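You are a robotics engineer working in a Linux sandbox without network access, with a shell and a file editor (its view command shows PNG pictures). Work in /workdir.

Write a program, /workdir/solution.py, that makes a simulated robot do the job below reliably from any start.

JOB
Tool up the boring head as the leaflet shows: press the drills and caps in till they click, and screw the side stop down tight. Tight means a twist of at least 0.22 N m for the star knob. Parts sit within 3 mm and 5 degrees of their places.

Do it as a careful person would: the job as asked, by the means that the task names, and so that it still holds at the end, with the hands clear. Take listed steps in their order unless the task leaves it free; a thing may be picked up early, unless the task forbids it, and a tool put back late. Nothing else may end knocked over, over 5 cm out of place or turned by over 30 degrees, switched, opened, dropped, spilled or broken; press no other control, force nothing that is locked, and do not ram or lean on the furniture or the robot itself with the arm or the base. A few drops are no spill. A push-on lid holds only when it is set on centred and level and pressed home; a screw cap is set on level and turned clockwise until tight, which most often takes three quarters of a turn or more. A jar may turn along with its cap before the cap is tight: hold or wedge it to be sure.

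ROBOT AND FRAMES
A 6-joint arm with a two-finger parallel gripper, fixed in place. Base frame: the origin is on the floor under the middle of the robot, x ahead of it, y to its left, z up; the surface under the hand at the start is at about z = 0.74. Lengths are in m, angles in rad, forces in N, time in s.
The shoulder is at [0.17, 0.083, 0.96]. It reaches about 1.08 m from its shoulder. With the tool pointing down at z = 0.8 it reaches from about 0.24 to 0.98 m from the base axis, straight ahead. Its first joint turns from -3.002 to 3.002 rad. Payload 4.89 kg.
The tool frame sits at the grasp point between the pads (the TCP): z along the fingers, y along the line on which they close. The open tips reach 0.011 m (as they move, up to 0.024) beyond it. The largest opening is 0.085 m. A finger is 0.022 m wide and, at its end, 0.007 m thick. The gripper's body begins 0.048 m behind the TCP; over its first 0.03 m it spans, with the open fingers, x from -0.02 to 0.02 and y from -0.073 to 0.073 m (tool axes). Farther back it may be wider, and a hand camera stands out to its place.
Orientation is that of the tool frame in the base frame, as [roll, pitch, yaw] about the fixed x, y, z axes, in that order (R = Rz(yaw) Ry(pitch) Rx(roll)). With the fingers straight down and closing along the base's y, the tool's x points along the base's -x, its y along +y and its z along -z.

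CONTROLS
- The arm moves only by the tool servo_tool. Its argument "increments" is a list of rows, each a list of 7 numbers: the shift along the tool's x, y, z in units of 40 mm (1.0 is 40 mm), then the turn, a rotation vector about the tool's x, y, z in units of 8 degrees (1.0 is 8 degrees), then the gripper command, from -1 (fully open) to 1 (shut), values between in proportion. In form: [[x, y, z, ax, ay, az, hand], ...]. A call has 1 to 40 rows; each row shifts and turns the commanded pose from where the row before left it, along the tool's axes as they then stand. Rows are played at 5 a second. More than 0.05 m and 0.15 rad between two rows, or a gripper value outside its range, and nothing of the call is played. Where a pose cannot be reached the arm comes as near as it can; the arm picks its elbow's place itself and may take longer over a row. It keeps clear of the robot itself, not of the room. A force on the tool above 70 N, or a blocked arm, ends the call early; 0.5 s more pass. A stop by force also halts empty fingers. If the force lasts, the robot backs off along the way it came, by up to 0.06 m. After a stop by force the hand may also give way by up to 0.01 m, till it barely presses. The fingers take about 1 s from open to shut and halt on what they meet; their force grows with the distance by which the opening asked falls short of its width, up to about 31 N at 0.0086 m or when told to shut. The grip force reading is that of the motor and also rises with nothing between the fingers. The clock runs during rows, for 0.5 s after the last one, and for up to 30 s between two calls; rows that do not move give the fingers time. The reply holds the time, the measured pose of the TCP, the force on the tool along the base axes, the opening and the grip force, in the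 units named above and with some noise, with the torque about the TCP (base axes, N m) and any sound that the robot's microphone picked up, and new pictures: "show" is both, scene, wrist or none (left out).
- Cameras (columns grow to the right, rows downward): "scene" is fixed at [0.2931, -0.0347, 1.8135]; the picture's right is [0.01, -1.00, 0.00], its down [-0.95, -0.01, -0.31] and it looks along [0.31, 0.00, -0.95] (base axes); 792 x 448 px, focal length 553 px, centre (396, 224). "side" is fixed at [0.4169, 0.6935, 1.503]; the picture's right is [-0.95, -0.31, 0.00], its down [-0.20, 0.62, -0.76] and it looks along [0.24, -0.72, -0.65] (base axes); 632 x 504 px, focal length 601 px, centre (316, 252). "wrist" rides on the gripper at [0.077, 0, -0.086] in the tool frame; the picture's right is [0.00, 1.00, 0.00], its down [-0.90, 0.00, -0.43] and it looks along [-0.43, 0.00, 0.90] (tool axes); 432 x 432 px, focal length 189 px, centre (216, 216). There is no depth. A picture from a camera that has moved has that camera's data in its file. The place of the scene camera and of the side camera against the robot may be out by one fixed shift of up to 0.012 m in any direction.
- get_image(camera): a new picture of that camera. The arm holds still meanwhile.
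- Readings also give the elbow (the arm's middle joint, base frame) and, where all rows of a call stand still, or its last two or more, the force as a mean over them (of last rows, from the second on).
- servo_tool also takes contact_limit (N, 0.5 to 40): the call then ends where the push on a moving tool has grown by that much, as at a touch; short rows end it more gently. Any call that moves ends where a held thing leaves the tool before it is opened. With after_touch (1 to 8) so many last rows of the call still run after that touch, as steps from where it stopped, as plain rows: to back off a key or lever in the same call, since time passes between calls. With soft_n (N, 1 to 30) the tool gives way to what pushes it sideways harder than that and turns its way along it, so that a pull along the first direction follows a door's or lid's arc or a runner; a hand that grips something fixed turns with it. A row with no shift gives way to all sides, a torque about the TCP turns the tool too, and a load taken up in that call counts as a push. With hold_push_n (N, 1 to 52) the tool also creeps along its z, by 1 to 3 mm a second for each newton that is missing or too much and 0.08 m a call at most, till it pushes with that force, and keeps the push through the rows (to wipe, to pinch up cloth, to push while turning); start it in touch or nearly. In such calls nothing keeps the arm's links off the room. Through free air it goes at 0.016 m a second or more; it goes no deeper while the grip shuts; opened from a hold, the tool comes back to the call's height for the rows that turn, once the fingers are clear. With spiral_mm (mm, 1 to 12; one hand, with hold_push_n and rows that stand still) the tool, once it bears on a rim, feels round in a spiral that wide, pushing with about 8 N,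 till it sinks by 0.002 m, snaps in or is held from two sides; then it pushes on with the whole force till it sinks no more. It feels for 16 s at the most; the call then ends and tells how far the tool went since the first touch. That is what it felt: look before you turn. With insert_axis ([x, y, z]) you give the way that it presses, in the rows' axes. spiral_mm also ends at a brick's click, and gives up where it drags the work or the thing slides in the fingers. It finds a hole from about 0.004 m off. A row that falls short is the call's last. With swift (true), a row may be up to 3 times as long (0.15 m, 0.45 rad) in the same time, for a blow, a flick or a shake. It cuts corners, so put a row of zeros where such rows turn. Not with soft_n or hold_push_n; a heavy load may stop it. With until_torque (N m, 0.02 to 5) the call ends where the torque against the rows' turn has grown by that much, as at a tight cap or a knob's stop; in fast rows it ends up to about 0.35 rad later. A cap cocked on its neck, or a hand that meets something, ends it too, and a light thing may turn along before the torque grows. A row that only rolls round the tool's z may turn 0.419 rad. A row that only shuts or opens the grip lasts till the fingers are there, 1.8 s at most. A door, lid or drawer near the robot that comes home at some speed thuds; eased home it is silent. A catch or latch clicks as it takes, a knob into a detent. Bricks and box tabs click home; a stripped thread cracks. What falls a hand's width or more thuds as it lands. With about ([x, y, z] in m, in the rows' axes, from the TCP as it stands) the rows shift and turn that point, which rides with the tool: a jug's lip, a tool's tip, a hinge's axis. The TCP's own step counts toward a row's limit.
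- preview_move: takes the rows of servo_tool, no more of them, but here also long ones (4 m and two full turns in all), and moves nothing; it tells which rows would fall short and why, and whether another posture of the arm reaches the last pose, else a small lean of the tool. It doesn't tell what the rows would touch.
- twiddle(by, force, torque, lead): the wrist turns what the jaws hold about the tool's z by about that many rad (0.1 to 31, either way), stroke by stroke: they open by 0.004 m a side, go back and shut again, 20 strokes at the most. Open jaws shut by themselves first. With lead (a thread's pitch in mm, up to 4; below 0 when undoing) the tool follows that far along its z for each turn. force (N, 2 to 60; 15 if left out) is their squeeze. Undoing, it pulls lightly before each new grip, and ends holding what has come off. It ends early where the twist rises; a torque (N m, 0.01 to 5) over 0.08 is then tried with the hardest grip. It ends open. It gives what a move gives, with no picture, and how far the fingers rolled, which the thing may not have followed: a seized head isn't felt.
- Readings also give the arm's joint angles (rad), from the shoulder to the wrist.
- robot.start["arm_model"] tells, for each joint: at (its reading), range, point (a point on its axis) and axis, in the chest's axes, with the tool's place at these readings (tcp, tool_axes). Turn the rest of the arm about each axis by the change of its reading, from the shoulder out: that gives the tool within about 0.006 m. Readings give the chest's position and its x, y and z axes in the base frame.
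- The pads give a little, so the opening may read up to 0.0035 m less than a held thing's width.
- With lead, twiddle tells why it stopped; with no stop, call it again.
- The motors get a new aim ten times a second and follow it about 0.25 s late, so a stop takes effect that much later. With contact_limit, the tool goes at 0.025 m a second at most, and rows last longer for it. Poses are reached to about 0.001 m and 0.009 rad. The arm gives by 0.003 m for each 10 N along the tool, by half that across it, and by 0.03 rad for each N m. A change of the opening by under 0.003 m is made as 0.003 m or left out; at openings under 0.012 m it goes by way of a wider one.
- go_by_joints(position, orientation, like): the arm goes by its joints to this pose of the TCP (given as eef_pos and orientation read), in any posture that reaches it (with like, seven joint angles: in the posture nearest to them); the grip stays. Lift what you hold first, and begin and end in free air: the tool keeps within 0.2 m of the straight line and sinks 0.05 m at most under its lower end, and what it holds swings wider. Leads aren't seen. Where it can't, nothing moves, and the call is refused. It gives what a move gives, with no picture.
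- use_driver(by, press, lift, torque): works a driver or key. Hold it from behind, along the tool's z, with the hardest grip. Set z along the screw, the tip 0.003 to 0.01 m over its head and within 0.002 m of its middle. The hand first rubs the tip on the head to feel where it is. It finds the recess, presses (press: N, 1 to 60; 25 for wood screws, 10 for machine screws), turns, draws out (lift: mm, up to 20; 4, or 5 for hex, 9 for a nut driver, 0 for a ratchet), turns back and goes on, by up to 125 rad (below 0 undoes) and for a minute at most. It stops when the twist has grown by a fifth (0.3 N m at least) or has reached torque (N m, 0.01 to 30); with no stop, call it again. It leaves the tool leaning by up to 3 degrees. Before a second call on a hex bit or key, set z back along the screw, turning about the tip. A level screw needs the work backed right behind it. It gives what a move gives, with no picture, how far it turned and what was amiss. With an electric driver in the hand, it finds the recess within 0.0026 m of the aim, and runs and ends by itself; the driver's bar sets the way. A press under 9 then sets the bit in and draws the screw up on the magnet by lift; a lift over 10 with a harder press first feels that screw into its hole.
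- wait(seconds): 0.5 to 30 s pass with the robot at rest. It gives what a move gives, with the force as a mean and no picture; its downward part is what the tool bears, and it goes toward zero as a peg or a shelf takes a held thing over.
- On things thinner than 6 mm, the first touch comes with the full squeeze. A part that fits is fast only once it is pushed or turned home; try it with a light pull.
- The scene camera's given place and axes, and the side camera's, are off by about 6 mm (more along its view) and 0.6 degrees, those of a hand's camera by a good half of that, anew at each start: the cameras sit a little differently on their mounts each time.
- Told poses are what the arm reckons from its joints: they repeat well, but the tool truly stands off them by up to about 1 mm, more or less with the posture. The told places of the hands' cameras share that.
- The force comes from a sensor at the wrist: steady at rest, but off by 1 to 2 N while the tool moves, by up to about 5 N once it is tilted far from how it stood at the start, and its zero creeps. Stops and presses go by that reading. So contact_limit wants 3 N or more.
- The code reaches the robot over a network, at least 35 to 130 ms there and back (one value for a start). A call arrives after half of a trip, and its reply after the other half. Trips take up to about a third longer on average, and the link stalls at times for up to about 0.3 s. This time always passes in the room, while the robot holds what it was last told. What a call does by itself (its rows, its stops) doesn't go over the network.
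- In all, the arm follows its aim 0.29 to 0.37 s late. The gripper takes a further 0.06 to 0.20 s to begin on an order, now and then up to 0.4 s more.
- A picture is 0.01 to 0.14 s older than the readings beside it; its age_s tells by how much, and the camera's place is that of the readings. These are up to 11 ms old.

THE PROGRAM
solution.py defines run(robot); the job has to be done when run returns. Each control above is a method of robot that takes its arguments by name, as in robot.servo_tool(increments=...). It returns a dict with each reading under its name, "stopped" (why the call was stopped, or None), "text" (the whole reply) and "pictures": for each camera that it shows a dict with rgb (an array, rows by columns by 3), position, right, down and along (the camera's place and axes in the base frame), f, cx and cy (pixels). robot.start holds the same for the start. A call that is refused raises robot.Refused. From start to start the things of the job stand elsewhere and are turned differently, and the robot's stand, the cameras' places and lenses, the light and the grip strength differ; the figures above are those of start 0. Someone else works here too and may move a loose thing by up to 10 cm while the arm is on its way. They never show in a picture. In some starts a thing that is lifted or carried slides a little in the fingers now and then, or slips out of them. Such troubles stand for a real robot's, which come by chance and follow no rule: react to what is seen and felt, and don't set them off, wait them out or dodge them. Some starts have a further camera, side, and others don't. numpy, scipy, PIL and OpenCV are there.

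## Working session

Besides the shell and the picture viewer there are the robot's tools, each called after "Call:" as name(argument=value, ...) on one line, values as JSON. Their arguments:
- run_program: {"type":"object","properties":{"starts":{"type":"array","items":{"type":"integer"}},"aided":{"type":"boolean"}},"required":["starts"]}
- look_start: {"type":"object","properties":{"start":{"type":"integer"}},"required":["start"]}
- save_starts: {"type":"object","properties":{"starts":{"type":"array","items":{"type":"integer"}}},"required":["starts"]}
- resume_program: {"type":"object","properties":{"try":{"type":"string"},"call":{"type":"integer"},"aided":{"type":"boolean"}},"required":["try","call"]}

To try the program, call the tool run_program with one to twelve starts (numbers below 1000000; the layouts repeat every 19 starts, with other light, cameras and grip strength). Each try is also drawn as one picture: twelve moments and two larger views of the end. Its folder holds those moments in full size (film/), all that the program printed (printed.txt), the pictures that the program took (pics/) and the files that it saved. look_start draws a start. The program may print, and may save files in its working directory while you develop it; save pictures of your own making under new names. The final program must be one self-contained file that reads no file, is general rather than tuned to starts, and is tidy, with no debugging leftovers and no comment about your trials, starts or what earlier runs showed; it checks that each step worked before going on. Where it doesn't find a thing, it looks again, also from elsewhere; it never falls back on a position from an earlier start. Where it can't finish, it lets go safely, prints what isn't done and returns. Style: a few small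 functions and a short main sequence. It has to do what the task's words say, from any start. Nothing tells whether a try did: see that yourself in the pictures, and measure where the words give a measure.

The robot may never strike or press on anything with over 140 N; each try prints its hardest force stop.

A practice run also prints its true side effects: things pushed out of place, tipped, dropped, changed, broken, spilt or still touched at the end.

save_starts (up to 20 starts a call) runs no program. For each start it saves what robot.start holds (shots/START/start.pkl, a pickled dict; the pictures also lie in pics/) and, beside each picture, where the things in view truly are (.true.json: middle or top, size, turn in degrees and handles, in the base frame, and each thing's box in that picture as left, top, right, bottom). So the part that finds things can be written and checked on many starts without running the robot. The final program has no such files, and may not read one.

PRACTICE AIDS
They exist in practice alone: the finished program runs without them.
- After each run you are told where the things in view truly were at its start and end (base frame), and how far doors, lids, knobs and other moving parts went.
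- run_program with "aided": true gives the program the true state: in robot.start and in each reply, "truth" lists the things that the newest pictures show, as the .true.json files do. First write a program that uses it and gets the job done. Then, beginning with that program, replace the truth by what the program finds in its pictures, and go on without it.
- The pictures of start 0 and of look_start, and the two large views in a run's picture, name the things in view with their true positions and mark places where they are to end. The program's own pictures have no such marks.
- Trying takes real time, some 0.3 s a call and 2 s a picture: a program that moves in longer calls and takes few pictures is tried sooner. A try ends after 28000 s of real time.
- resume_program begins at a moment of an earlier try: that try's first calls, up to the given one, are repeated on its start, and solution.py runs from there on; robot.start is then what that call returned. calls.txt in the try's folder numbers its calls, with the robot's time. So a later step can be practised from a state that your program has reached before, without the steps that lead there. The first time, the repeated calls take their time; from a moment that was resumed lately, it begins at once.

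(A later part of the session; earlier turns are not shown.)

```bash
cd /workdir; cat src/a_base* src/b_arm* src/c_pic*
```

```text
"""Tools up the boring head as its leaflet shows: six drills, two caps, the side stop and its knob.

Poses are 4 x 4 matrices in the base frame. Lengths are in m, angles in rad, forces in N.
"""
from collections import namedtuple
from functools import cache
from itertools import chain, groupby, islice, product
from operator import itemgetter

import cv2
import numpy as np
from scipy import ndimage
from scipy.optimize import least_squares, linear_sum_assignment, minimize
from scipy.spatial.transform import Rotation

TABLE = 0.74
UP = np.array([0.0, 0.0, 1.0])
DEG = np.pi / 180
first = itemgetter(0)


class Trouble(Exception):
    """A step did not work."""


# ---------------------------------------------------------------- poses

def shift(x=0.0, y=0.0, z=0.0):
    pose = np.eye(4)
    pose[:3, 3] = x, y, z
    return pose


def turn(x=0.0, y=0.0, z=0.0):
    pose = np.eye(4)
    pose[:3, :3] = cv2.Rodrigues(np.array([x, y, z], float))[0]
    return pose


def flat(x, y, yaw, z=TABLE):
    return shift(x, y, z) @ turn(z=yaw)


def inverse(pose):
    return np.linalg.inv(pose)


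def apply(pose, points):
    return np.asarray(points, float) @ pose[:3, :3].T + pose[:3, 3]


def yaw_of(pose):
    return np.arctan2(pose[1, 0], pose[0, 0])


def tilt_of(pose):
    return np.arccos(np.clip(pose[..., 2, 2], -1, 1))


def wrap(angle):
    return (angle + np.pi) % (2 * np.pi) - np.pi


def apart(a, b):
    """The distance and the angle between two poses."""
    cosine = (np.trace(a[:3, :3].T @ b[:3, :3]) - 1) / 2
    return np.linalg.norm(a[:3, 3] - b[:3, 3]), np.arccos(np.clip(cosine, -1, 1))


def distance(a, b):
    """The level distance between two points."""
    return np.linalg.norm((a - b)[:2])


def raised(pose, height):
    return shift(z=height) @ pose


def upright(pose):
    return pose[2, 2] > 0.97


def hand(heading, lean=0.0):
    """The tool pointing down with its camera looking along heading; lean swings the fingers that way."""
    return turn(z=heading) @ turn(y=np.pi - lean)


def grid(*ranges):
    """The points of a box that is given as (from, to, count) for each axis."""
    return np.array(list(product(*(np.linspace(*r) for r in ranges))))


# ---------------------------------------------------------------- the arm and the room it needs

OPEN = 0.085
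CAMERA = shift(0.077, 0, -0.086) @ turn(y=-25.4 * DEG) @ turn(z=np.pi / 2)


def tip_reach(gap):
    """How far the fingertips reach beyond the TCP."""
    return np.sqrt(0.0572 ** 2 - (gap / 2 - 0.005) ** 2) - 0.033


@cache
def hand_spheres(gap):
    """Spheres (x, y, z, radius) in the tool frame that fill the hand."""
    tip, inner = tip_reach(gap), gap / 2
    knuckle = np.array([0, inner + 0.025, tip - 0.052])
    heel = np.array([0, 0.056 + gap * 0.13, -0.066 - gap * 0.27])
    finger = [(grid((-0.011, 0.011, 5), (inner, inner + 0.007, 2), (tip - 0.038, tip, 8)), 0.0),
              (grid((-0.007, 0.007, 4), (inner + 0.013, inner + 0.013, 1), (tip - 0.04, tip - 0.006, 8)), 0.0),
              (grid((-0.007, 0.007, 3), (inner + 0.009, inner + 0.009, 1), (tip - 0.055, tip - 0.045, 2)), 0.007),
              (np.linspace(knuckle, heel, 6) + [0.007, 0, 0], 0.0075),
              (np.linspace(knuckle, heel, 6) - [0.007, 0, 0], 0.0075),
              (grid((-0.012, 0.012, 3), (inner * 0.7 + 0.012, inner * 0.7 + 0.012, 1), (-0.06, -0.045, 2)), 0.008)]
    body = [(grid((-0.009, 0.009, 2), (-0.03, 0.03, 5), (-0.1, -0.064, 3)), 0.014),
            (grid((0, 0, 1), (0, 0, 1), (-0.26, -0.125, 6)), 0.043),
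            (grid((-0.04, -0.04, 1), (-0.007, 0.007, 2), (-0.112, -0.096, 2)), 0.018),
            (np.linspace([0.045, 0, -0.118], [0.082, 0, -0.1], 3), 0.02)]
    pieces = finger + [(points * [1, -1, 1], radius) for points, radius in finger] + body
    return np.vstack([np.column_stack([points, np.full(len(points), radius)]) for points, radius in pieces])


def clearance(spheres, blocks):
    """The least distance from spheres to upright blocks: rows of x, y, yaw, half sizes, rounding, top."""
    x, y, yaw, half_x, half_y, rounding, top = np.float32(blocks).T[:, :, None]
    spheres = np.float32(spheres)
    dx, dy = spheres[:, 0] - x, spheres[:, 1] - y
    u = np.abs(dx * np.cos(yaw) + dy * np.sin(yaw)) - half_x
    v = np.abs(dy * np.cos(yaw) - dx * np.sin(yaw)) - half_y
    side = np.sqrt(np.maximum(u, 0) ** 2 + np.maximum(v, 0) ** 2) + np.minimum(np.maximum(u, v), 0) - rounding
    over = spheres[:, 2] - top
    distance = np.sqrt(np.maximum(side, 0) ** 2 + np.maximum(over, 0) ** 2) + np.minimum(np.maximum(side, over), 0)
    return (distance - spheres[:, 3]).min()


def measured(reply):
    pose = shift(*reply["eef_pos"])
    pose[:3, :3] = Rotation.from_euler("xyz", reply["orientation"]).as_matrix()
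    return pose


class Arm:
    """Plays poses as rows, and knows which poses can be reached."""

    def __init__(self, robot):
        self.robot, self.reply = robot, robot.start
        self.aim, self.gap, self.sounds = measured(robot.start), OPEN, []
        model = robot.start["arm_model"]
        points, axis = np.array(model["point"]), np.array(model["axis"][1])
        spans = [b - a - (b - a) @ axis * axis for a, b in zip(points[2:4], points[3:5])]
        self.upper, self.fore = np.linalg.norm(spans, axis=1)
        self.offset = (points[5] - points[0]) @ axis
        self.shoulder = points[0] + robot.start["chest position"]
        self.wrist, self.length = 0.1, 0.242

    @property
    def pose(self):
        return measured(self.reply)

    def bearing(self, point):
        return np.arctan2(point[1] - self.shoulder[1], point[0] - self.shoulder[0])

    def links(self, pose):
        """Spheres that fill the wrist and forearm at this pose; None if it is out of reach."""
        centre = pose[:3, 3] - self.length * pose[:3, 2]
        radius = np.linalg.norm((centre - self.shoulder)[:2])
        if radius < 0.28:
            return None
        pan = self.bearing(centre) - np.arcsin(self.offset / radius)
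        normal = np.array([-np.sin(pan), np.cos(pan), 0])
        back = np.cross(normal, pose[:3, 2])
        if np.linalg.norm(back) < 0.5:
            return None
        back /= np.linalg.norm(back)
        joint = centre + self.wrist * back
        span = joint - self.offset * normal - self.shoulder
        far = np.linalg.norm(span)
        roll = np.arctan2(back @ pose[:3, 1], back @ pose[:3, 0])
        if not 0.26 < far < self.upper + self.fore - 0.008 or abs(roll) > 2.95:
            return None
        along = (self.upper ** 2 - self.fore ** 2 + far ** 2) / (2 * far)
        elbow = self.shoulder + (along * span + np.sqrt(self.upper ** 2 - along ** 2) * np.cross(span, normal)) / far
        spine = np.vstack([centre - 0.02 * pose[:3, 2], np.linspace(joint, joint - 0.14 * normal, 4),
                           centre + 0.05 * back, np.linspace(self.shoulder + span, elbow, 6)])
        return np.column_stack([spine, np.full(len(spine), 0.065)])

    def room(self, pose, gap, blocks, load=()):
        """The clearance of hand, load and arm at this pose; negative if it can't be taken."""
        links = self.links(pose)
        if links is None:
            return -1.0
        spheres = np.vstack([hand_spheres(round(gap, 3)), np.reshape(load, (-1, 4))])
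        spheres[:, :3] = apply(pose, spheres[:, :3])
        return clearance(np.vstack([spheres, links]), blocks)

    def between(self, start, end, step=0.04):
        """Poses on a straight line; the hand spins the way that its last joint allows."""
        def split(pose):
            axis = np.cross(-UP, pose[:3, 2])
            tilt = axis * np.arccos(np.clip(-pose[2, 2], -1, 1)) / max(np.linalg.norm(axis), 1e-9)
            centre = pose[:3, 3] - self.length * pose[:3, 2]
            pan = self.bearing(centre) - np.arcsin(min(1, self.offset / np.linalg.norm((centre - self.shoulder)[:2])))
            return np.r_[pose[:3, 3], tilt, pan + wrap(yaw_of(turn(*-tilt) @ pose @ inverse(hand(0))) - pan)]
        a, b = split(start), split(end)
        if apart(start, end)[1] < 0.3:
            b[6] = a[6] + wrap(b[6] - a[6])
        count = int(np.ceil(max(np.linalg.norm(b[:3] - a[:3]) / step, np.linalg.norm(b[3:] - a[3:]) / 0.11, 1)))
        return [shift(*v[:3]) @ turn(*v[3:6]) @ hand(v[6]) for v in np.linspace(a, b, count + 1)[1:]]

    def note(self, reply):
        self.reply = reply
        if reply.get("heard"):
            self.sounds.append(reply["heard"])
        return reply["stopped"] or ("out of reach" if "out of reach" in reply["text"] else None)

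    def play(self, poses, **options):
        """Runs through the poses. Returns why it was stopped, or None."""
        for index in range(0, len(poses), 40):
            rows = []
            for pose in poses[index:index + 40]:
                step, self.aim = inverse(self.aim) @ pose, pose
                spin = Rotation.from_matrix(step[:3, :3]).as_rotvec()
                rows.append(np.r_[step[:3, 3] / 0.04, spin / (8 * DEG), 1 - 2 * self.gap / OPEN].tolist())
            stopped = self.note(self.robot.servo_tool(increments=rows, **options))
            if stopped:
                self.aim = self.pose
                return stopped
        return None

    def line(self, end, step=0.04, **options):
        return self.play(self.between(self.aim, end, step), **options)

    def grip(self, gap):
        """Sets the opening and returns what it reads."""
        self.gap = min(gap, OPEN)
        self.play([self.aim])
        return self.reply["finger_gap"]



# ---------------------------------------------------------------- cameras and pictures

CROSS = cv2.getStructuringElement(cv2.MORPH_CROSS, (3, 3))


class Camera:
    def __init__(self, pose, f, shape, centre):
        self.pose, self.f, self.shape, self.centre = pose, f, shape, centre

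    def project(self, points):
        seen = (np.asarray(points) - self.pose[:3, 3]) @ self.pose[:3, :3]
        return self.centre + self.f * seen[..., :2] / np.maximum(seen[..., 2:], 0.01)

    def ground(self, pixels, height):
        """Where the rays through these pixels meet a level plane."""
        pixels = (np.asarray(pixels, float) - self.centre) / self.f
        rays = np.concatenate([pixels, np.ones_like(pixels[..., :1])], -1) @ self.pose[:3, :3].T
        return self.pose[:3, 3] + rays * (height - self.pose[2, 3]) / np.minimum(rays[..., 2:], -0.01)

    def scale(self, points):
        """Pixels to the metre at these points."""
        return self.f / np.maximum((np.asarray(points) - self.pose[:3, 3]) @ self.pose[:3, 2], 0.01)

    def sample(self, channel, points, outside=0.0):
        pixels = np.moveaxis(self.project(points)[..., ::-1], -1, 0)
        return ndimage.map_coordinates(channel.astype(np.float32), pixels, order=1, cval=outside)

    def cover(self, pieces):
        """The mask of convex pieces, each given by its corner points."""
        mask = np.zeros(self.shape, np.uint8)
        for points in pieces:
            pixels = np.clip(self.project(points), -3000, 3000)
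            cv2.fillConvexPoly(mask, cv2.convexHull(np.round(pixels * 16).astype(np.int32)), 1, shift=4)
        return mask

    def window(self, points, margin, size=160):
        """A camera that shows just these points and a margin, and the map from its pixels to this one's."""
        pixels, rim = self.project(points), margin * self.scale(np.mean(points, 0))
        low, high = pixels.min(0) - rim, pixels.max(0) + rim
        zoom = size / np.sqrt(np.prod(high - low))
        shape = tuple(np.ceil((high - low) * zoom).astype(int)[::-1])
        return (Camera(self.pose, self.f * zoom, shape, (self.centre - low) * zoom),
                np.array([[1 / zoom, 0, low[0]], [0, 1 / zoom, low[1]]]))


def smooth(channel, weight):
    """The weighted mean of a channel round each pixel."""
    return cv2.GaussianBlur(channel * weight, (0, 0), 14) / (cv2.GaussianBlur(weight, (0, 0), 14) + 0.01)


class Picture(Camera):
    """Its channels blue, red and light are logs relative to the bench top."""

    def __init__(self, shot, fix=np.eye(4), hand_pieces=()):
        self.told = shift(*shot["position"])
        self.told[:3, :3] = Rotation.from_matrix(np.array([shot["right"], shot["down"], shot["along"]]).T).as_matrix()
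        rgb = cv2.GaussianBlur(np.asarray(shot["rgb"], np.float32), (0, 0), 0.7)
        super().__init__(self.told @ fix, shot["f"], rgb.shape[:2], np.array([shot["cx"], shot["cy"]]) - 0.5)
        self.hidden, self.changes = self.cover(hand_pieces), 0.0
        r, g, b = np.moveaxis(np.log(rgb + 6), -1, 0)
        blue, red, light = b - (r + g) / 2, r - g, (r + g + b) / 3
        lit = light > np.percentile(light, 85) - 0.6
        counts, edges = np.histogram(blue[lit], 200, (-0.7, 0.3))
        counts = ndimage.gaussian_filter1d(counts.astype(float), 3)
        peaks = (counts >= ndimage.maximum_filter1d(counts, 7)) & (counts > 0.3 * counts.max())
        bench = lit & (np.abs(blue - edges[np.argmax(peaks)]) < 0.03)
        self.blue, self.red, self.light = (c - np.median(c[bench]) for c in (blue, red, light))
        for _ in range(2):
            bench = ((np.abs(self.blue) < 0.035) & (np.abs(self.red) < 0.05) & (self.light > -1.2)).astype(np.float32)
            self.blue -= smooth(self.blue, bench)
        self.shade = self.light - smooth(self.light, bench)

    def compare(self, earlier, height):
        """Notes for each pixel, from -1 to 1, whether it differs from a picture taken earlier at nearly this pose."""
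        corners = np.float32(grid((0.3, 0.7, 2), (0.3, 0.7, 2)) * self.shape)
        warp = cv2.getPerspectiveTransform(np.float32(earlier.project(self.ground(corners, height))), corners)
        old, new = (np.dstack([one.blue, one.red, one.light]) for one in (earlier, self))
        old = cv2.warpPerspective(old, warp, self.shape[::-1])
        noise = np.exp(-np.minimum(np.minimum(old, new)[..., 2:], 0) * [0.3, 0.3, 0]) * [0.05, 0.06, 0.25]
        more = (2 * new - old - cv2.dilate(old, CROSS)) / 2 / noise
        less = (old + cv2.erode(old, CROSS) - 2 * new) / 2 / (noise * [1, 1, 2])
        self.changes = np.clip((np.maximum(more, less).max(2) - 1) * 1.5, -1, 1) * (1 - earlier.hidden)

    def evidence(self, paint):
        """For each pixel, from -1 to 1, whether it shows this paint."""
        yellow = -self.blue - self.red / 2
        tests = {
            "red": lambda: [(self.red - 0.5) / 0.25, (0.25 - yellow) / 0.15],
            "orange": lambda: [(self.red - 0.22) / 0.12, (yellow - 0.13) / 0.1],
            "brown": lambda: [(self.red - 0.1) / 0.06, (0.7 - self.red) / 0.1, (-0.25 - self.shade) / 0.15],
            "black": lambda: [(-0.25 - self.shade) / 0.1, (0.15 - self.red) / 0.1,
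                              np.maximum((self.blue - 0.08) / 0.04, (-0.7 - self.shade) / 0.2)],
            "white": lambda: [(self.blue - 0.035) / 0.03, (0.25 - self.blue) / 0.05, (self.shade + 0.45) / 0.15],
            "paper": lambda: [np.maximum((self.blue - 0.035) / 0.03, (-0.8 - self.light) / 0.3)],
            "steel": lambda: [np.maximum((self.blue - 0.045) / 0.03, (-0.8 - self.shade) / 0.2),
                              (0.05 - self.red) / 0.04],
            "drill": lambda: [cv2.dilate(np.maximum(self.evidence("steel"), self.evidence("orange")), CROSS)]}
        return np.min(tests[paint](), 0).clip(-1, 1).astype(np.float32)

    def blobs(self, mask, height, least, most):
        """The places, at that height, of the patches of a mask whose area in square mm lies between two bounds."""
        _, _, stats, centres = cv2.connectedComponentsWithStats(mask.astype(np.uint8))
        places = self.ground(centres[1:], height)
        areas = stats[1:, 4] * (1000 / self.scale(places)) ** 2
        return places[(areas > least) & (areas < most)]


def hand_pieces(tool, gap):
    """Convex pieces that hold what the hand's camera sees of the hand."""
    tip, inner = tip_reach(gap), gap / 2
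    pad = grid((-0.012, 0.012, 2), (inner - 0.001, inner + 0.015, 2), (tip - 0.045, tip + 0.002, 2))
    links = np.vstack([grid((-0.02, 0.02, 2), (inner - 0.001, inner + 0.036, 2), (tip - 0.05, tip - 0.05, 1)),
                       grid((-0.014, 0.014, 2), (inner - 0.001, inner + 0.03, 2), (tip - 0.04, tip - 0.04, 1)),
                       grid((-0.022, 0.022, 2), (0, 0.08, 2), (-0.085, -0.085, 1))])
    palm = grid((-0.022, 0.022, 2), (-0.045, 0.045, 2), (-0.085, -0.046, 2))
    return [apply(tool, points) for points in (pad, links, pad * [1, -1, 1], links * [1, -1, 1], palm)]
```

```bash
cd /workdir; cat src/d_things* src/e_head*
```

```text
# ---------------------------------------------------------------- the things
# A shape is a list of convex pieces. Its origin is the middle of its foot, as it stands when fitted.
# The head's lies under the middle of its row of chucks: x to the back, y towards chuck 1.

def cylinder(radius, low, high, x=0.0, y=0.0):
    return np.array([[x + radius * np.cos(a), y + radius * np.sin(a), z]
                     for z in (low, high) for a in np.arange(16) * np.pi / 8])


def box(xs, ys, zs):
    return grid((*xs, 3), (*ys, 3), (*zs, 2))


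def tent(depth, width, height):
    """A standing card, in level slices."""
    levels = [box((z * np.tan(30 * DEG) - depth / 2, depth / 2 - 0.04 * z / height), (-width / 2, width / 2), (z, z))
              for z in np.linspace(0, height, 9)]
    return [np.vstack(pair) for pair in zip(levels, levels[1:])]


def drill(size):
    return [cylinder(0.005, 0, SHANK), cylinder(0.0095, SHANK, 0.039), cylinder(size / 2, 0.039, 0.078)]


ROUND = 24
SHANK, DECK, CHUCK_TOP, STUD_TOP, RACK_TOP, BLOCK = 0.015, 0.058, 0.076, 0.091, 0.022, 0.018
BORES = np.array([[0, 0.112 - 0.032 * i, CHUCK_TOP] for i in range(8)])
DOTS = BORES + [-0.0215, -0.0058, DECK - CHUCK_TOP]
STUD = np.array([0, -0.174, DECK])
SIZES = {"thick": 0.015, "medium": 0.008, "thin": 0.005}
SLOTS = np.array([[0, 0.042 * i - 0.063, RACK_TOP] for i in range(4)])

HEAD = ([box((-0.042, 0.042), (-0.212, 0.157), (0, 0.006)), box((-0.033, 0.033), (-0.198, 0.136), (0, DECK)),
         cylinder(0.007, 0, 0.011, 0.032, 0.147), cylinder(0.007, 0, 0.011, -0.032, -0.202),
         cylinder(0.004, DECK, STUD_TOP, *STUD[:2]), cylinder(0.003, DECK, 0.067, 0.0125, -0.154)]
        + [cylinder(0.012, DECK, CHUCK_TOP, *bore[:2]) for bore in BORES])
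COLLAR = cylinder(0.0095, 0.038, 0.039)
RACK = [box((-0.0225, 0.0225), (-0.0875, 0.0875), (0, RACK_TOP))]
CAP = [cylinder(0.005, 0, SHANK), cylinder(0.01, SHANK, 0.032)]
STOP = [box((-0.022, 0.022), (-0.016, 0.03), (0, BLOCK)), box((-0.022, 0.022), (0.024, 0.03), (0, 0.028))]
KNOB = ([cylinder(0.009, 0, 0.013), cylinder(0.009, 0.013, 0.02), cylinder(0.013, 0.02, 0.032)]
        + [apply(turn(z=k * 72 * DEG), cylinder(0.006, 0.02, 0.032, 0.0135)) for k in range(5)])


class Thing:
    def __init__(self, name, shape, paint, pose=None, ways=0, handle=0, tilts=((0, 0),), bit=None):
        """ways: from how many sides it can be gripped; handle: by which piece; tilts: how it can rest on the bench,
        as turns about x and y in degrees; bit: the coloured end of a drill, as a thing of its own."""
        self.name, self.shape, self.paint, self.pose = name, shape, paint, pose
        self.ways, self.handle, self.bit = ways, handle, bit
        self.pin, self.seated, self.misses = ways == ROUND, False, []
        self.balls = np.array([[*point, 0] for piece in shape for point in piece]
                              + [[*piece.mean(0), np.ptp(piece, axis=0).min() / 2] for piece in shape])
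        self.rests = [self.grounded(turn(x * DEG, y * DEG)) for x, y in tilts]

    def grounded(self, pose):
        """The same tilt and turn, resting on the plane z = 0 with the middle over the origin."""
        return shift(*-self.middle(pose)[:2], -self.points(pose)[:, 2].min()) @ pose

    def pieces(self, pose=None):
        return [apply(self.pose if pose is None else pose, piece) for piece in self.shape]

    def plain(self, pose):
        """Its pieces that surely show: the polished body of a standing drill may just mirror the bench."""
        return [apply(pose, COLLAR), *self.bit.pieces(pose)] if self.bit and upright(pose) else self.pieces(pose)

    def points(self, pose=None):
        return np.vstack(self.pieces(pose))

    def spheres(self, pose):
        """Its corners, and a ball inside each piece: rows of x, y, z, radius."""
        return np.column_stack([apply(pose, self.balls[:, :3]), self.balls[:, 3]])

    def middle(self, pose=None):
        points = np.vstack(self.shape)
        return apply(self.pose if pose is None else pose, (points.min(0) + points.max(0)) / 2)

    def doubt(self, pose):
        """Grows with each time that the thing turned out not to be as at this pose."""
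        return 0.1 * sum(pose[:3, 2] @ miss[:3, 2] > 0.9 and distance(self.middle(pose), self.middle(miss)) < 0.01
                         for miss in self.misses if miss is not None)

    def leeway(self):
        """The more often a thing was missed, the less clearly it has to show."""
        return min(0.04 * len(self.misses), 0.2)

    def blocks(self):
        rows = []
        for piece in self.pieces():
            outline = cv2.convexHull(np.float32(piece[:, :2] * 1000))
            (x, y), (long, wide), angle = cv2.minAreaRect(outline)
            rounding = min(long, wide) if cv2.contourArea(outline) < 0.82 * long * wide else 0
            rows.append([x / 1000, y / 1000, angle * DEG, (long - rounding) / 2000, (wide - rounding) / 2000,
                         rounding / 2000, piece[:, 2].max()])
        return rows


def make_drill(thickness, colour):
    shape = drill(SIZES[thickness])
    return Thing(f"{thickness} {colour} drill", shape, "drill", ways=ROUND, handle=1,
                 tilts=((0, 93 if thickness == "thick" else 90), (0, 0)), bit=Thing("bit", shape[2:], colour))


def make_loose_parts():
    return [Thing("side stop", STOP, "red", ways=4, tilts=((0, 0), (90, 0), (-90, 0), (0, 90), (0, -90), (166, 0))),
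            Thing("star knob", KNOB, "black", ways=10, handle=1, tilts=((0, 0), (90, 0), (0, -90), (0, -69), (0, 180))),
            *(Thing(name, CAP, "white", ways=ROUND, handle=1, tilts=((0, 90), (0, 0), (0, 180)))
              for name in ("first cap", "second cap"))]


# ---------------------------------------------------------------- finding things in pictures

def outline(picture, things):
    return cv2.dilate(picture.cover(piece for thing in things for piece in thing.pieces()), None)


def masked(pictures, paint, others=()):
    """Each picture with its evidence for a paint, which is nil where the hand or other parts are seen.
    Where the head, a card or a rack would pass for the paint, what has changed there counts instead."""
    parts = [other for other in others if other.ways]
    fixed = [other for other in others if not other.ways and (other.shape is not RACK or paint not in ("drill", "white"))]
    return [(picture, np.float32(np.where(outline(picture, fixed), picture.changes, picture.evidence(paint))
                                 * (1 - (outline(picture, parts) | picture.hidden)))) for picture in pictures]


def likeness(thing, points, views, margin):
    """A function that rates poses of a thing near these points: 1 if the paint just fills its outline in all views."""
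    rate_bit = thing.bit and likeness(thing.bit, points, masked(map(first, views), thing.bit.paint), margin)
    windows = []
    for picture, evidence in views:
        camera, affine = picture.window(points, margin)
        patch = cv2.warpAffine(evidence, affine, camera.shape[::-1], flags=cv2.INTER_LINEAR | cv2.WARP_INVERSE_MAP)
        rim = max(0.003, 2.5 / picture.scale(points.mean(0))) * camera.scale(points.mean(0))
        disc = cv2.getStructuringElement(cv2.MORPH_ELLIPSE, (2 * round(rim) + 1,) * 2)
        windows.append((camera, np.dstack([patch, np.abs(patch)]), disc))

    def rate(pose):
        total, weight, pieces, plain = 0.0, 0.0, thing.pieces(pose), thing.plain(pose)
        for camera, patch, disc in windows:
            inside = camera.cover(pieces)
            fill, seen = cv2.mean(patch, inside if len(plain) == len(pieces) else camera.cover(plain))[:2]
            spill, seen_round = min(2 * seen, 1) * np.array(cv2.mean(patch, cv2.dilate(inside, disc) - inside)[:2])
            total += fill - spill
            weight += 0.4 + 0.8 * (seen + seen_round)
        return total / weight + (0.45 * (rate_bit(pose) - 0.4) if thing.bit else 0)
    return rate


def shows(pictures, thing, pose):
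    """How well pictures show a thing at a pose."""
    return likeness(thing, thing.points(pose), masked(pictures, thing.paint), 0.005)(pose)


def moved(thing, pose, x, y, yaw):
    middle = thing.middle(pose)
    return shift(x, y) @ shift(*middle) @ turn(z=yaw) @ shift(*-middle) @ pose


def fit(thing, pose, views, step, turns=1):
    """Slides and turns a thing to where it best fits the views. Returns how well it fits, and the pose."""
    radius = np.ptp(np.vstack(thing.shape), axis=0).max() / 2
    rate = likeness(thing, thing.points(pose), views, 3 * step + (0.5 * radius if turns > 1 else 0.004))
    finest = 0.15 / max(picture.scale(thing.middle(pose)) for picture, _ in views)

    def climb(pose, step, last, moves):
        best = rate(pose)
        while step >= last:
            tries = [moved(thing, pose, *move * [step, step, step / radius]) for move in moves]
            scores = [rate(one) for one in tries]
            if max(scores) > best:
                best, pose = max(scores), tries[np.argmax(scores)]
            else:
                step /= 2
        return best, pose
    starts = [moved(thing, pose, 0, 0, 2 * np.pi * k / turns) for k in range(turns)]
    best, pose = max((climb(start, step, step / 4, np.vstack([np.eye(3), -np.eye(3)])) for start in starts), key=first)
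    return climb(pose, step / 2, finest, grid(*[(-1, 1, 3)] * 3)) if best > 0.3 else (best, pose)


def fit_freely(thing, centre, pictures, others, blocks, likely):
    """Fits a thing that is near a point to several pictures: at one of the likely poses, or in any attitude
    in which it touches the blocks. Returns how well it fits, and the pose."""
    handle, radius = thing.shape[thing.handle].mean(0), np.ptp(np.vstack(thing.shape), axis=0).max() / 2
    ball = centre + 1.5 * radius * np.vstack([np.eye(3), -np.eye(3)])
    rate = likeness(thing, ball, masked(pictures, thing.paint, others), 0.012)

    def merit(pose):
        askew = min(abs(tilt_of(pose) - tilt_of(rest)) for rest in thing.rests)
        return rate(pose) - 0.3 * min(askew, 0.2)

    def refine(pose, step):
        def place(values):
            return shift(*centre + values[:3]) @ turn(*values[3:] / radius) @ shift(*-centre) @ pose

        def misfit(values):
            gap = abs(clearance(thing.spheres(place(values)), blocks))
            return 20 * max(gap - step / 2, 0) - merit(place(values))
        options = {"initial_simplex": step * np.eye(7, 6), "xatol": step / 10, "fatol": 1}
        result = minimize(misfit, np.zeros(6), method="Nelder-Mead", options=options)
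        return -result.fun, place(result.x)
    attitudes = Rotation.random(500, np.random.default_rng(len(thing.misses))).as_rotvec()
    poses = [shift(*centre) @ turn(*attitude) @ shift(*-piece.mean(0))
             for attitude in attitudes for piece in thing.shape[:3]]
    found = [refine(pose, 0.008) for pose in distinct([(merit(pose), pose) for pose in poses])[:10]]
    swapped = shift(*handle) @ turn(x=np.pi) @ shift(*-handle)
    for step in (0.005, 0.002):
        found = [refine(pose @ end, step) for pose in distinct(found)[:3] for end in (np.eye(4), swapped)]
    found += [(merit(pose) + 0.03, pose) for pose in likely if distance(apply(pose, handle), centre) < 0.03]
    return max(found, key=lambda one: one[0] - thing.doubt(one[1]))


def distinct(found):
    """The poses of a rated list, best first, without those that point nearly as a better one does."""
    kept = []
    for _, pose in sorted(found, key=first, reverse=True):
        if all(pose[:3, 2] @ other[:3, 2] < 0.9 for other in kept):
            kept.append(pose)
    return kept


def densest(views, points):
    """The point that lies deepest in the paint of all views."""
    return points[np.argmax(sum(picture.sample(cv2.GaussianBlur(evidence, (0, 0), 4), points, -1)
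                                for picture, evidence in views))]


def search(thing, picture, others, within):
    """The ways in which a thing may rest on the bench, or in or on a rack, best first: (how well it fits, pose)."""
    views = masked([picture], thing.paint, others)
    racks = [row for other in others if other.shape is RACK for row in other.blocks()]
    size = np.sort(np.ptp(np.vstack(thing.shape), axis=0))
    area, found = size[1] * size[2] * 1e6, []
    for place in filter(within, picture.blobs(views[0][1] > 0.2, TABLE + size[0] / 2, 0.12 * area, 4 * area)):
        rests = [raised(rest, TABLE) for rest in thing.rests]
        if racks and clearance([[*place, 0]], racks) < 0.02:
            rests += [raised(rest, RACK_TOP) for rest in rests] + [shift(z=TABLE + RACK_TOP - SHANK)]
        for rest in rests:
            spot = picture.ground(picture.project(place), np.vstack(thing.plain(rest))[:, 2].mean())
            turns = 1 if thing.pin and abs(rest[2, 2]) > 0.99 else 12
            found.append(fit(thing, shift(*spot[:2]) @ rest, views, min(size[2] / 10, 0.006), turns))
    return sorted(found, key=first, reverse=True)


def spot_head(picture):
    """The head's rough pose from the four orange dots on its label, or None."""
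    orange = picture.evidence("orange") > 0
    dots = picture.blobs(orange, TABLE + DECK, 25, 300)
    paint = grid((0.022, 0.022, 1), (-0.19, 0.11, 12), (DECK, DECK, 1))
    best, best_score = None, 2.2
    for a, b in product(dots, dots):
        if abs(np.linalg.norm(a - b) - 0.192) < 0.014:
            pose = flat(*(a + b)[:2] / 2, np.arctan2(*(a - b)[1::-1]) - np.pi / 2)
            pose = pose @ shift(*-DOTS[1::2, :2].mean(0))
            score = (picture.sample(orange, apply(pose, DOTS[1::2])).mean()
                     + picture.sample(picture.light < -0.6, apply(pose, DOTS[::2])).mean()
                     + picture.sample(picture.blue > 0.25, apply(pose, paint)).mean())
            if score > best_score:
                best, best_score = pose, score
    return best


def find_disc(picture, channel, point, radius, reach):
    """Finds a level disc near a point that is darker in the channel than its rim: how well it shows, and its offset."""
    half = round((radius + reach + 0.002) / 0.0002)
    offsets = grid((-half, half, 2 * half + 1), (-half, half, 2 * half + 1), (0, 0, 1)) * 0.0002
    if picture.sample(picture.hidden, point + offsets[::37], outside=1).any():
        return 0.0, np.zeros(3)
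    patch = picture.sample(channel, point + offsets).reshape(2 * half + 1, -1)
    edge = round((radius + 0.002) / 0.0002)
    beyond = (np.hypot(*np.mgrid[-edge:edge + 1, -edge:edge + 1]) * 0.0002 - radius) / 0.0007
    kernel = beyond * np.exp(-beyond ** 2 / 2)
    match = cv2.matchTemplate(patch, kernel.astype(np.float32), cv2.TM_CCOEFF_NORMED)
    found = np.array(np.unravel_index(np.argmax(match), match.shape))
    if match.max() < 0.15 or found.min() == 0 or found.max() == len(match) - 1:
        return 0.0, np.zeros(3)
    return match.max(), np.r_[(found - len(match) // 2) * 0.0002, 0]


def hole_offset(pictures, point, radius):
    """How well a hole shows near a point in several pictures, and its offset from the point."""
    scores, offsets = zip(*(find_disc(picture, picture.light, point, radius, 0.003) for picture in pictures))
    return np.mean(scores), np.dot(scores, offsets) / max(sum(scores), 0.1)


def calibrate(pictures, head):
    """Fits the head's pose and the hand camera's true seat to the dots and bores in several pictures."""
    def unpack(values):
        fix = shift(*values[4:7]) @ turn(*values[7:])
        for picture in pictures:
            picture.pose = picture.told @ fix
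        return head @ flat(*values[:3], z=values[3]), fix

    def misfit(values):
        pose = unpack(values)[0]
        errors = [picture.project(apply(pose, point)) - pixel for picture, point, pixel in marks]
        return np.r_[np.ravel(errors) / 0.3, values[3] / 0.001, values[4:7] / 0.004, values[7:] / 0.007]

    discs = ([(point, 0.0062, "blue") for point in DOTS[1::2]] + [(point, 0.0062, "light") for point in DOTS[::2]]
             + [(point, 0.0053, "light") for point in BORES])
    values = np.zeros(10)
    for chosen, reach in ((discs[:4], 0.014), (discs, 0.003), (discs, 0.002)):
        pose = unpack(values)[0]
        marks = []
        for picture, (point, radius, channel) in product(pictures, chosen):
            score, offset = find_disc(picture, getattr(picture, channel), apply(pose, point), radius, reach)
            if score:
                marks.append((picture, point, picture.project(apply(pose, point) + offset)))
        if len(marks) < 0.4 * len(chosen) * len(pictures):
            raise Trouble("the head's marks are not to be seen")
        result = least_squares(misfit, values, loss="soft_l1", x_scale=0.001)
        values = result.x
    if np.median(np.abs(result.fun)) > 3:
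        raise Trouble("the pictures of the head do not agree")
    return unpack(values)
```

```bash
cd /workdir; cat src/f_cell* src/g_survey* src/h_plan*
```

```text
# ---------------------------------------------------------------- getting about and looking

class Cell:
    """The arm, its cameras and what is known of the things round it."""

    def __init__(self, robot):
        self.robot, self.arm, self.things = robot, Arm(robot), []
        self.hand_fix, self.scene_fix = np.eye(4), np.eye(4)
        self.head = self.add(Thing("head", HEAD, "paper"))
        self.slots, self.parts, self.references = [], {}, []
        self.held = self.in_hand = self.width = self.goal = None

    def add(self, thing):
        self.things.append(thing)
        return thing

    def others(self, *but):
        return [thing for thing in self.things if thing.pose is not None and thing not in (*but, self.held)]

    def blocks(self, *but):
        return np.array([[0, 0, 0, 3, 3, 0, TABLE]] + [row for thing in self.others(*but) for row in thing.blocks()])

    def chucks(self):
        """The poses of a drill or cap in each chuck."""
        return [self.head.pose @ shift(*bore - SHANK * UP) for bore in BORES]

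    def vacant(self, seats, part):
        """Those of these slots or chucks that no other part takes up."""
        taken = [other.middle() for other in self.others(part) if other.ways]
        return [seat for seat in seats if all(np.linalg.norm(place - seat[:3, 3] - 0.027 * UP) > 0.025 for place in taken)]

    def load(self):
        """What the hand holds, as spheres in the tool frame."""
        return self.held.spheres(self.in_hand) if self.held else ()

    def picture(self):
        shot = self.robot.get_image(camera="wrist")["pictures"]["wrist"]
        return Picture(shot, self.hand_fix, hand_pieces(self.arm.pose, self.arm.reply["finger_gap"]))

    def scene(self):
        return Picture(self.robot.get_image(camera="scene")["pictures"]["scene"], self.scene_fix)

    def low_routes(self, start, goal):
        """Lists of corners that keep what is held just above the bench, in lanes beside the head."""
        def at(pose, x, y, z):
            return shift(*apply(self.head.pose, [x, y, 0])[:2] - pose[:2, 3], z - pose[2, 3]) @ pose
        (x0, y0, _), (x1, y1, _) = apply(inverse(self.head.pose), [start[:3, 3], goal[:3, 3]])
        z0, z1 = start[2, 3], goal[2, 3]
        lanes = [(min(x0, x), y0, min(x1, x)) for x in (-0.11, -0.14, -0.17)]
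        if x0 > 0.05:
            ends = sorted((0.21, 0.27, -0.27, -0.33), key=lambda y: abs(y - y0) + abs(y - y1))
            lanes = [(x0, y0, x0)] + lanes + [(x0, y, min(x1, -0.11)) for y in ends]
        for z, (xa, y, xb) in product(min(z0, z1) + np.arange(4) * 0.015, lanes):
            yield (start, at(start, xa, y0, max(z, z0)), at(start, xa, y0, z), at(start, xa, y, z), at(start, xb, y, z),
                   at(goal, xb, y1, z), at(goal, xb, y1, max(z, z1)), goal)

    def routes(self, start, goal, free):
        """Lists of corners to try, best first."""
        def drawn_in(pose, pull, height):
            bearing = self.arm.bearing(pose[:3, 3])
            return shift(-pull * np.cos(bearing), -pull * np.sin(bearing), max(height - pose[2, 3], 0)) @ pose

        def ways_out(pose):
            steps = np.random.default_rng(0).uniform([-0.3, -0.3, 0.02, -0.6, -0.6], [0.3, 0.3, 0.25, 0.6, 0.6], (300, 5))
            ends = (shift(*pose[:3, 3] + step[:3]) @ turn(*step[3:]) @ shift(*-pose[:3, 3]) @ pose for step in steps)
            return sorted((end for end in ends if free(pose, end)), key=lambda end: end[2, 3])[:25]
        if self.held and distance(start[:3, 3], goal[:3, 3]) > 0.05:
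            yield from self.low_routes(start, goal)
        for rise, pull in sorted(product(np.arange(6) * 0.035, np.arange(2 if self.held else 4) * 0.07), key=sum):
            yield start, *(drawn_in(pose, pull, min(start[2, 3], goal[2, 3]) + rise) for pose in (start, goal)), goal
        for a, b in product(ways_out(start), ways_out(goal)):
            yield start, a, b, goal

    def way(self, goal, tries=None):
        """A path to the goal that keeps clear of everything, or None."""
        arm, blocks, load = self.arm, self.blocks(), self.load()
        gap = self.width if self.held else arm.gap
        ends = [(end, arm.room(end, gap, blocks, load)) for end in (arm.aim, goal)]

        def margin(pose):
            return min([0.015] + [room - 0.002 for end, room in ends if apart(pose, end)[0] < 0.06])

        def free(a, b):
            return all(arm.room(pose, gap, blocks, load) > margin(pose) for pose in arm.between(a, b, 0.015))
        for corners in islice(self.routes(arm.aim, goal, free), tries if ends[1][1] > 0 else 0):
            legs = [leg for leg in zip(corners, corners[1:]) if sum(apart(*leg)) > 1e-4]
            if all(free(*leg) for leg in legs):
                step = 0.02 if self.held else 0.04
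                return [pose for leg in legs for pose in arm.between(*leg, step) + [leg[1]]] or [goal]
        return None

    def travel(self, goal):
        """Goes to a pose. A held part that slides down might catch in its hole, so near both ends it feels its way."""
        path, ends = self.way(goal), [self.arm.aim[:3, 3], goal[:3, 3]]
        if not path:
            raise Trouble("there is no free way")
        for near, poses in groupby(path, lambda pose: self.held and min(distance(pose[:3, 3], end) for end in ends) < 0.02):
            stopped = self.arm.play(list(poses), **({"contact_limit": 12} if near else {}))
            if stopped:
                raise Trouble(f"the arm was stopped: {stopped}")
            self.check_hold()

    def check_hold(self):
        if self.held and abs(self.arm.reply["finger_gap"] - self.width) > 0.0025:
            raise Trouble(f"the {self.held.name} has slipped")

    def look(self, target, heading, slant, distance):
        """A picture of the target, from as near to the wished view as the hand can get."""
        blocks = self.blocks()
        views = grid((-180, 165, 24), (-45, 45, 10), (-25, 55, 9), (0, 0.09, 4)) * [DEG, DEG, DEG, 1]
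        towards_fingers = np.round((views[:, 2] - views[:, 1]) / DEG)
        views = views[(towards_fingers > -10) & (towards_fingers < (40 if self.arm.gap == OPEN else 30))]
        costs = np.abs(views - [0, 0, slant, 0]) @ [0.5, 0.7, 3, 8]
        for swing, lean, tilt, more in views[np.argsort(costs)]:
            ray, tool = hand(heading + swing, tilt)[:3, 2], hand(heading + swing, lean)
            tool[:3, 3] = target - (distance + more) * ray - (tool @ CAMERA)[:3, 3]
            sight = np.column_stack([target - np.outer(np.linspace(0.04, distance, 8), ray), np.full(8, 0.005)])
            if self.arm.room(tool, self.arm.gap, blocks, self.load()) > 0.02 and clearance(sight, blocks) > 0:
                if self.way(tool, 24):
                    self.travel(tool)
                    return self.picture()
        raise Trouble("there is no room to look from")

    def overviews(self):
        """Pictures of the whole bench: the fixed camera's with the arm out of its way, then the hand's from high up."""
        here = self.arm.bearing(self.arm.aim[:3, 3])
        ahead = here if self.head.pose is None else self.arm.bearing(self.head.pose[:3, 3])

        def station(bearing, radius, lean):
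            place = self.arm.shoulder[:2] + radius * np.array([np.cos(bearing), np.sin(bearing)])
            self.travel(shift(*place, TABLE + 0.34) @ hand(bearing, lean))
        for side in (1, -1) if here > ahead else (-1, 1):
            station(ahead + 0.8 * side, 0.55, 0)
            yield self.scene()
        for swing in (0.6, 0.3, 0, -0.3, -0.6):
            for radius in (0.5, 0.68):
                station(ahead + swing, radius, 0)
                yield self.picture()

    def head_views(self):
        """Takes the survey's pictures of the head anew, so that they show what has changed on it."""
        pictures, self.arm.gap = [], OPEN
        for tool, earlier in self.references:
            if self.way(tool):
                self.travel(tool)
                pictures.append(self.picture())
                pictures[-1].compare(earlier, TABLE + DECK)
        return pictures

    def within(self, place):
        """Whether a place belongs to the work area round the head."""
        return (np.abs(apply(inverse(self.head.pose), place)[:2] - [0, -0.03]) < [0.45, 0.65]).all()


# ---------------------------------------------------------------- the survey

def find_cards(cell, picture):
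    for name, shape in (("leaflet", tent(0.193, 0.42, 0.265)), ("set-up card", tent(0.143, 0.36, 0.179))):
        card = Thing(name, shape, "paper")
        views = masked([picture], card.paint, cell.others())
        score, card.pose = max((fit(card, cell.head.pose @ shift(0.24, y), views, 0.03)
                                for y in np.linspace(-0.45, 0.45, 10)), key=first)
        if score < 0.6:
            raise Trouble(f"the {name} is not to be seen")
        cell.add(card)


def find_head(cell):
    """Finds the head and the cards, and calibrates both cameras on the head. Returns a picture of the bench."""
    cell.head.pose = spot_head(Picture(cell.robot.start["pictures"]["scene"]))
    for overview in cell.overviews():
        cell.things[1:] = []
        rough = spot_head(overview)
        if rough is None:
            continue
        try:
            cell.head.pose = rough
            find_cards(cell, overview)
            views = ((0, 0, 15), (0.04, 75, 15), (0, 0, 45), (-0.06, -75, 15), (-0.08, 0, 25))
            pictures = [cell.look(apply(rough, [0, y, CHUCK_TOP]), yaw_of(rough) + swing * DEG, slant * DEG, 0.15)
                        for y, swing, slant in views]
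            near = next((pose for pose in map(spot_head, pictures) if pose is not None), rough)
            cell.head.pose, cell.hand_fix = calibrate(pictures, near)
        except Trouble:
            continue
        correction = cell.head.pose @ inverse(rough)
        for card in cell.things[1:]:
            card.pose = correction @ card.pose
        overview.pose = correction @ overview.pose
        cell.scene_fix = inverse(overview.told) @ overview.pose
        return overview
    raise Trouble("the head was not found")


def sight(cell, thing, picture, near=None):
    """The poses in which a picture shows a thing, best first. Nearness to a place may count too."""
    def far(place):
        return 0 if near is None else distance(place, near)
    found = search(thing, picture, cell.others(thing), lambda place: cell.within(place) and far(place) < 0.14)
    found = [(far(thing.middle(pose)) + thing.doubt(pose) - score, pose)
             for score, pose in found if score + thing.leeway() > 0.6]
    return [pose for _, pose in sorted(found, key=first)]


def seek(cell, thing, pictures=()):
    """Looks for a thing whose place isn't known: in these pictures, then all over the bench."""
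    thing.pose = None
    for picture in chain(pictures, cell.overviews()):
        for pose in sight(cell, thing, picture):
            if thing.doubt(pose) < 0.25:
                thing.pose = pose
                return
    raise Trouble(f"the {thing.name} was not found")


def survey_rack(cell, rack):
    """Measures a rack. Returns the pictures that show it."""
    pictures = [cell.look(rack.middle() + 0.02 * UP, yaw_of(cell.head.pose) + swing, 35 * DEG, 0.19)
                for swing in (0.45, -0.45)]
    for step in (0.004, 0.001):
        drills = [Thing("drill", drill(0.015), None, rack.pose @ shift(*slot - SHANK * UP), ROUND) for slot in SLOTS]
        score, rack.pose = fit(rack, rack.pose, masked(pictures, rack.paint, cell.others(rack) + drills), step)
    if score < 0.6:
        raise Trouble("a rack is not where it seemed to be")
    return pictures


def bit_likeness(bit, slot, pictures):
    """How well the colour and the measured width of what stands in a slot suit a drill's bit."""
    offsets, widths = np.linspace(-0.011, 0.011, 89), []
    for picture in pictures:
        across = np.cross(UP, picture.pose[:3, 3] - slot[:3, 3])
        axis = apply(slot, np.outer(np.linspace(0.052, 0.072, 21), UP))
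        rows = axis[:, None] + np.outer(offsets, across / np.linalg.norm(across))
        rows = rows[~picture.sample(picture.hidden, rows, outside=1).any(1)]
        slopes = np.diff(picture.sample(np.exp(picture.light + picture.blue), rows), axis=1)
        widths.extend(offsets[44 + slopes[:, 44:].argmax(1)] - offsets[slopes[:, :44].argmin(1)])
    if len(widths) < 8:
        raise Trouble("a slot of the racks is hidden")
    return shows(pictures, bit, slot) - 0.5 * abs(np.log(np.median(widths) / (0.9 * np.ptp(bit.shape[0][:, 0]))))


def survey_drills(cell, racks):
    """Tells which drill stands in which slot of the racks."""
    drills = [make_drill(*kind) for kind in product(SIZES, ("black", "orange"))]
    pictures = [survey_rack(cell, rack) for rack in racks]
    scores = np.zeros((len(drills), len(racks), len(SLOTS)))
    for d, r, s in np.ndindex(scores.shape):
        scores[d, r, s] = bit_likeness(drills[d].bit, racks[r].pose @ shift(*SLOTS[s] - SHANK * UP), pictures[r])
    for rack, shown, empty in zip(racks, pictures, scores.max(0).argmin(1)):
        rack.pose = shift(*hole_offset(shown, apply(rack.pose, SLOTS[empty]), 0.0053)[1]) @ rack.pose
    cell.slots = [rack.pose @ shift(*slot - SHANK * UP) for rack in racks for slot in SLOTS]
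    scores = scores.reshape(len(drills), -1)
    for d, s in zip(*linear_sum_assignment(-scores)):
        if scores[d, s] > 0.15:
            drills[d].pose, drills[d].seated = cell.slots[s], True
    for one in [cell.add(one) for one in drills]:
        if not one.seated:
            seek(cell, one, chain(*pictures))
    return drills


def record_head(cell):
    """Keeps pictures of the bare head from four sides."""
    cell.references = []
    for y, swing, slant in ((0.03, -50, 30), (-0.03, 0, 45), (-0.03, 0, 0), (-0.09, 50, 30)):
        target = apply(cell.head.pose, [0, y, CHUCK_TOP])
        picture = cell.look(target, yaw_of(cell.head.pose) + swing * DEG, slant * DEG, 0.2)
        picture.hidden |= outline(picture, cell.parts.values())
        cell.references.append((cell.arm.aim, picture))


def survey(cell):
    """Finds everything."""
    overview = find_head(cell)
    racks, loose = [Thing("rack", RACK, "brown") for _ in range(2)], make_loose_parts()
    for thing in racks + loose:
        seek(cell, cell.add(thing), [overview])
    cell.parts = {part.name: part for part in loose + survey_drills(cell, racks)}
    record_head(cell)


# ---------------------------------------------------------------- choosing grasps

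Move = namedtuple("Move", "grip width opening goal")
LEANS = np.array([0, 12, -12, 24, -24, 35, -35, 45, -45, 53, -53]) * DEG
RELEASE, MOST_LEAN = 0.008, 56 * DEG


def spins(pose, count=24):
    return [shift(*pose[:3, 3]) @ turn(z=2 * np.pi * k / count) @ shift(*-pose[:3, 3]) @ pose for k in range(count)]


def lean_of(tool):
    return np.pi - tilt_of(tool)


def strain(arm, tool, gap, blocks):
    """The cost of working at a pose: it grows with lack of room, and is infinite if it can't be done."""
    if arm.links(raised(tool, 0.07)) is None or arm.room(tool, gap, blocks) < 0.001:
        return np.inf
    lack = 1 - min(arm.room(raised(tool, 0.006), gap, blocks) / 0.008, 1)
    return 4 * lack ** 2 + 0.05 * abs(wrap(yaw_of(tool) + np.pi - arm.bearing(tool[:3, 3])))


def grasps(part, pose, loose):
    """The grips on a part that rests at this pose, cheapest first: (cost, tool pose, width, whether it is square).
    Loose grips may take it by any piece, askew, or with the edges of the pads."""
    pieces, points, on_end = part.pieces(pose), part.points(pose), abs(pose[2, 2]) > 0.96
    yaw = yaw_of(pose) if on_end else np.arctan2(pose[1, 2], pose[0, 2])
    ways, found = part.ways if on_end and not loose else 24, []
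    for handle, way in product(pieces[:3] if loose else [pieces[part.handle]], range(ways)):
        frame, low = turn(z=yaw + np.pi / 2 + 2 * np.pi * way / ways), handle[:, 2].min() + 0.003
        ahead, across, height = (points @ frame[:3, :3]).T
        span = handle @ frame[:3, 0]
        between = (np.abs(ahead - span.mean()) < max(np.ptp(span) / 2 + 0.001, 0.016)) & (height > low)
        ahead, across = ahead[between], across[between]
        touches = [(ahead[side].min() + ahead[side].max()) / 2
                   for side in (across < across.min() + 0.0006, across > across.max() - 0.0006)]
        square, width = on_end or way % 12 == 6, np.ptp(across)
        if np.ptp(touches) > 0.016 and not loose or width > OPEN - 0.005:
            continue
        offsets = (0, 0.0035, -0.0035, 0.007, -0.007)[:1 if not square else 3 if on_end else 5]
        for lean, off in product(LEANS, (0, 0.008, -0.008) if loose else offsets):
            level = low + 0.01 * np.cos(lean) + 0.011 * abs(np.sin(lean))
            tool = (frame @ shift(np.mean(touches) + off, across.min() + width / 2, level) @ hand(0, lean)
                    @ shift(z=0.01 - tip_reach(width)))
            cost = abs(lean) + lean ** 2 + (200 if on_end else 40) * abs(off) + 5 * width
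            cost += 0 if square and not loose else 0.5 + 60 * np.ptp(touches)
            found.append((cost, tool, width, square))
    return sorted(found, key=first)


def plan(cell, part, pose, goals, most_lean=MOST_LEAN, enough=0.1, loose=False):
    """The cheapest move that takes a part from this pose to one of the goals, or None."""
    blocks, own = cell.blocks(part), Thing(part.name, part.shape, None, pose).blocks()
    goals, best, move = np.reshape(goals, (-1, 4, 4)), np.inf, None
    level = np.abs(tilt_of(goals) - tilt_of(pose)) < 0.2
    for cost, tool, width, square in grasps(part, pose, loose):
        grip = inverse(pose) @ tool
        leans = lean_of(goals @ grip)
        chosen = (leans < most_lean) & (cost + leans < best) & (level | square)
        if not chosen.any():
            continue
        openings = [(more, min(width + slack, OPEN)) for slack, more in ((0.016, 0), (0.009, 0.3))]
        extra, opening = min((more + strain(cell.arm, tool, gap, np.vstack([blocks, own])), gap)
                             for more, gap in openings)
        for lean, goal in zip(leans[chosen], goals[chosen]):
            total = cost + extra + lean + lean ** 2 + 80 * (goal[2, 3] - goals[:, 2, 3].min())
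            if total < best - enough:
                total += strain(cell.arm, goal @ grip, min(width + RELEASE, OPEN), blocks)
                if total < best:
                    best, move = total, Move(grip, width, opening, goal)
    return move


def aside(cell, part, pose):
    """Poses in the most open places in front of the head, for a part that is tilted as at this pose."""
    blocks = cell.blocks(part)[1:]
    spots = apply(cell.head.pose, grid((-0.17, -0.13, 2), (-0.21, 0.21, 7), (0, 0, 1)))
    spots = sorted(spots, key=lambda spot: abs(spot[0] - 0.65) / 10 - min(clearance([[*spot, 0]], blocks), 0.12))
    return [place @ part.grounded(pose) for spot in spots[:2] for place in spins(shift(*spot), 8)]


def stages(cell, part):
    """Where a part may be put down on its way, group by group: (resting pose, poses to let go at)."""
    if part.pin:
        yield [(slot, spins(raised(slot, 0.001))) for slot in cell.vacant(cell.slots, part)]
    for rest in part.rests[:2]:
        yield [(pose, [pose, raised(pose, 0.006)]) for pose in aside(cell, part, rest)]


def next_move(cell, part, goals, most_lean):
    """The first move of the shortest chain of moves that brings a part to a goal, and whether it is the last."""
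    move = plan(cell, part, part.pose, goals, most_lean)
    if move:
        return move, True
    for group in stages(cell, part):
        staged = [pose for rest, poses in group if plan(cell, part, rest, goals, most_lean, 99) for pose in poses]
        if staged:
            goals, most_lean = staged, MOST_LEAN
            move = plan(cell, part, part.pose, goals)
            if move:
                return move, False
    for loose in (False, True):
        move = plan(cell, part, part.pose, aside(cell, part, part.pose), loose=loose)
        if move and distance(part.middle(move.goal), part.middle()) > 0.02:
            return move, False
    raise Trouble(f"there is no way to grip the {part.name}")
```

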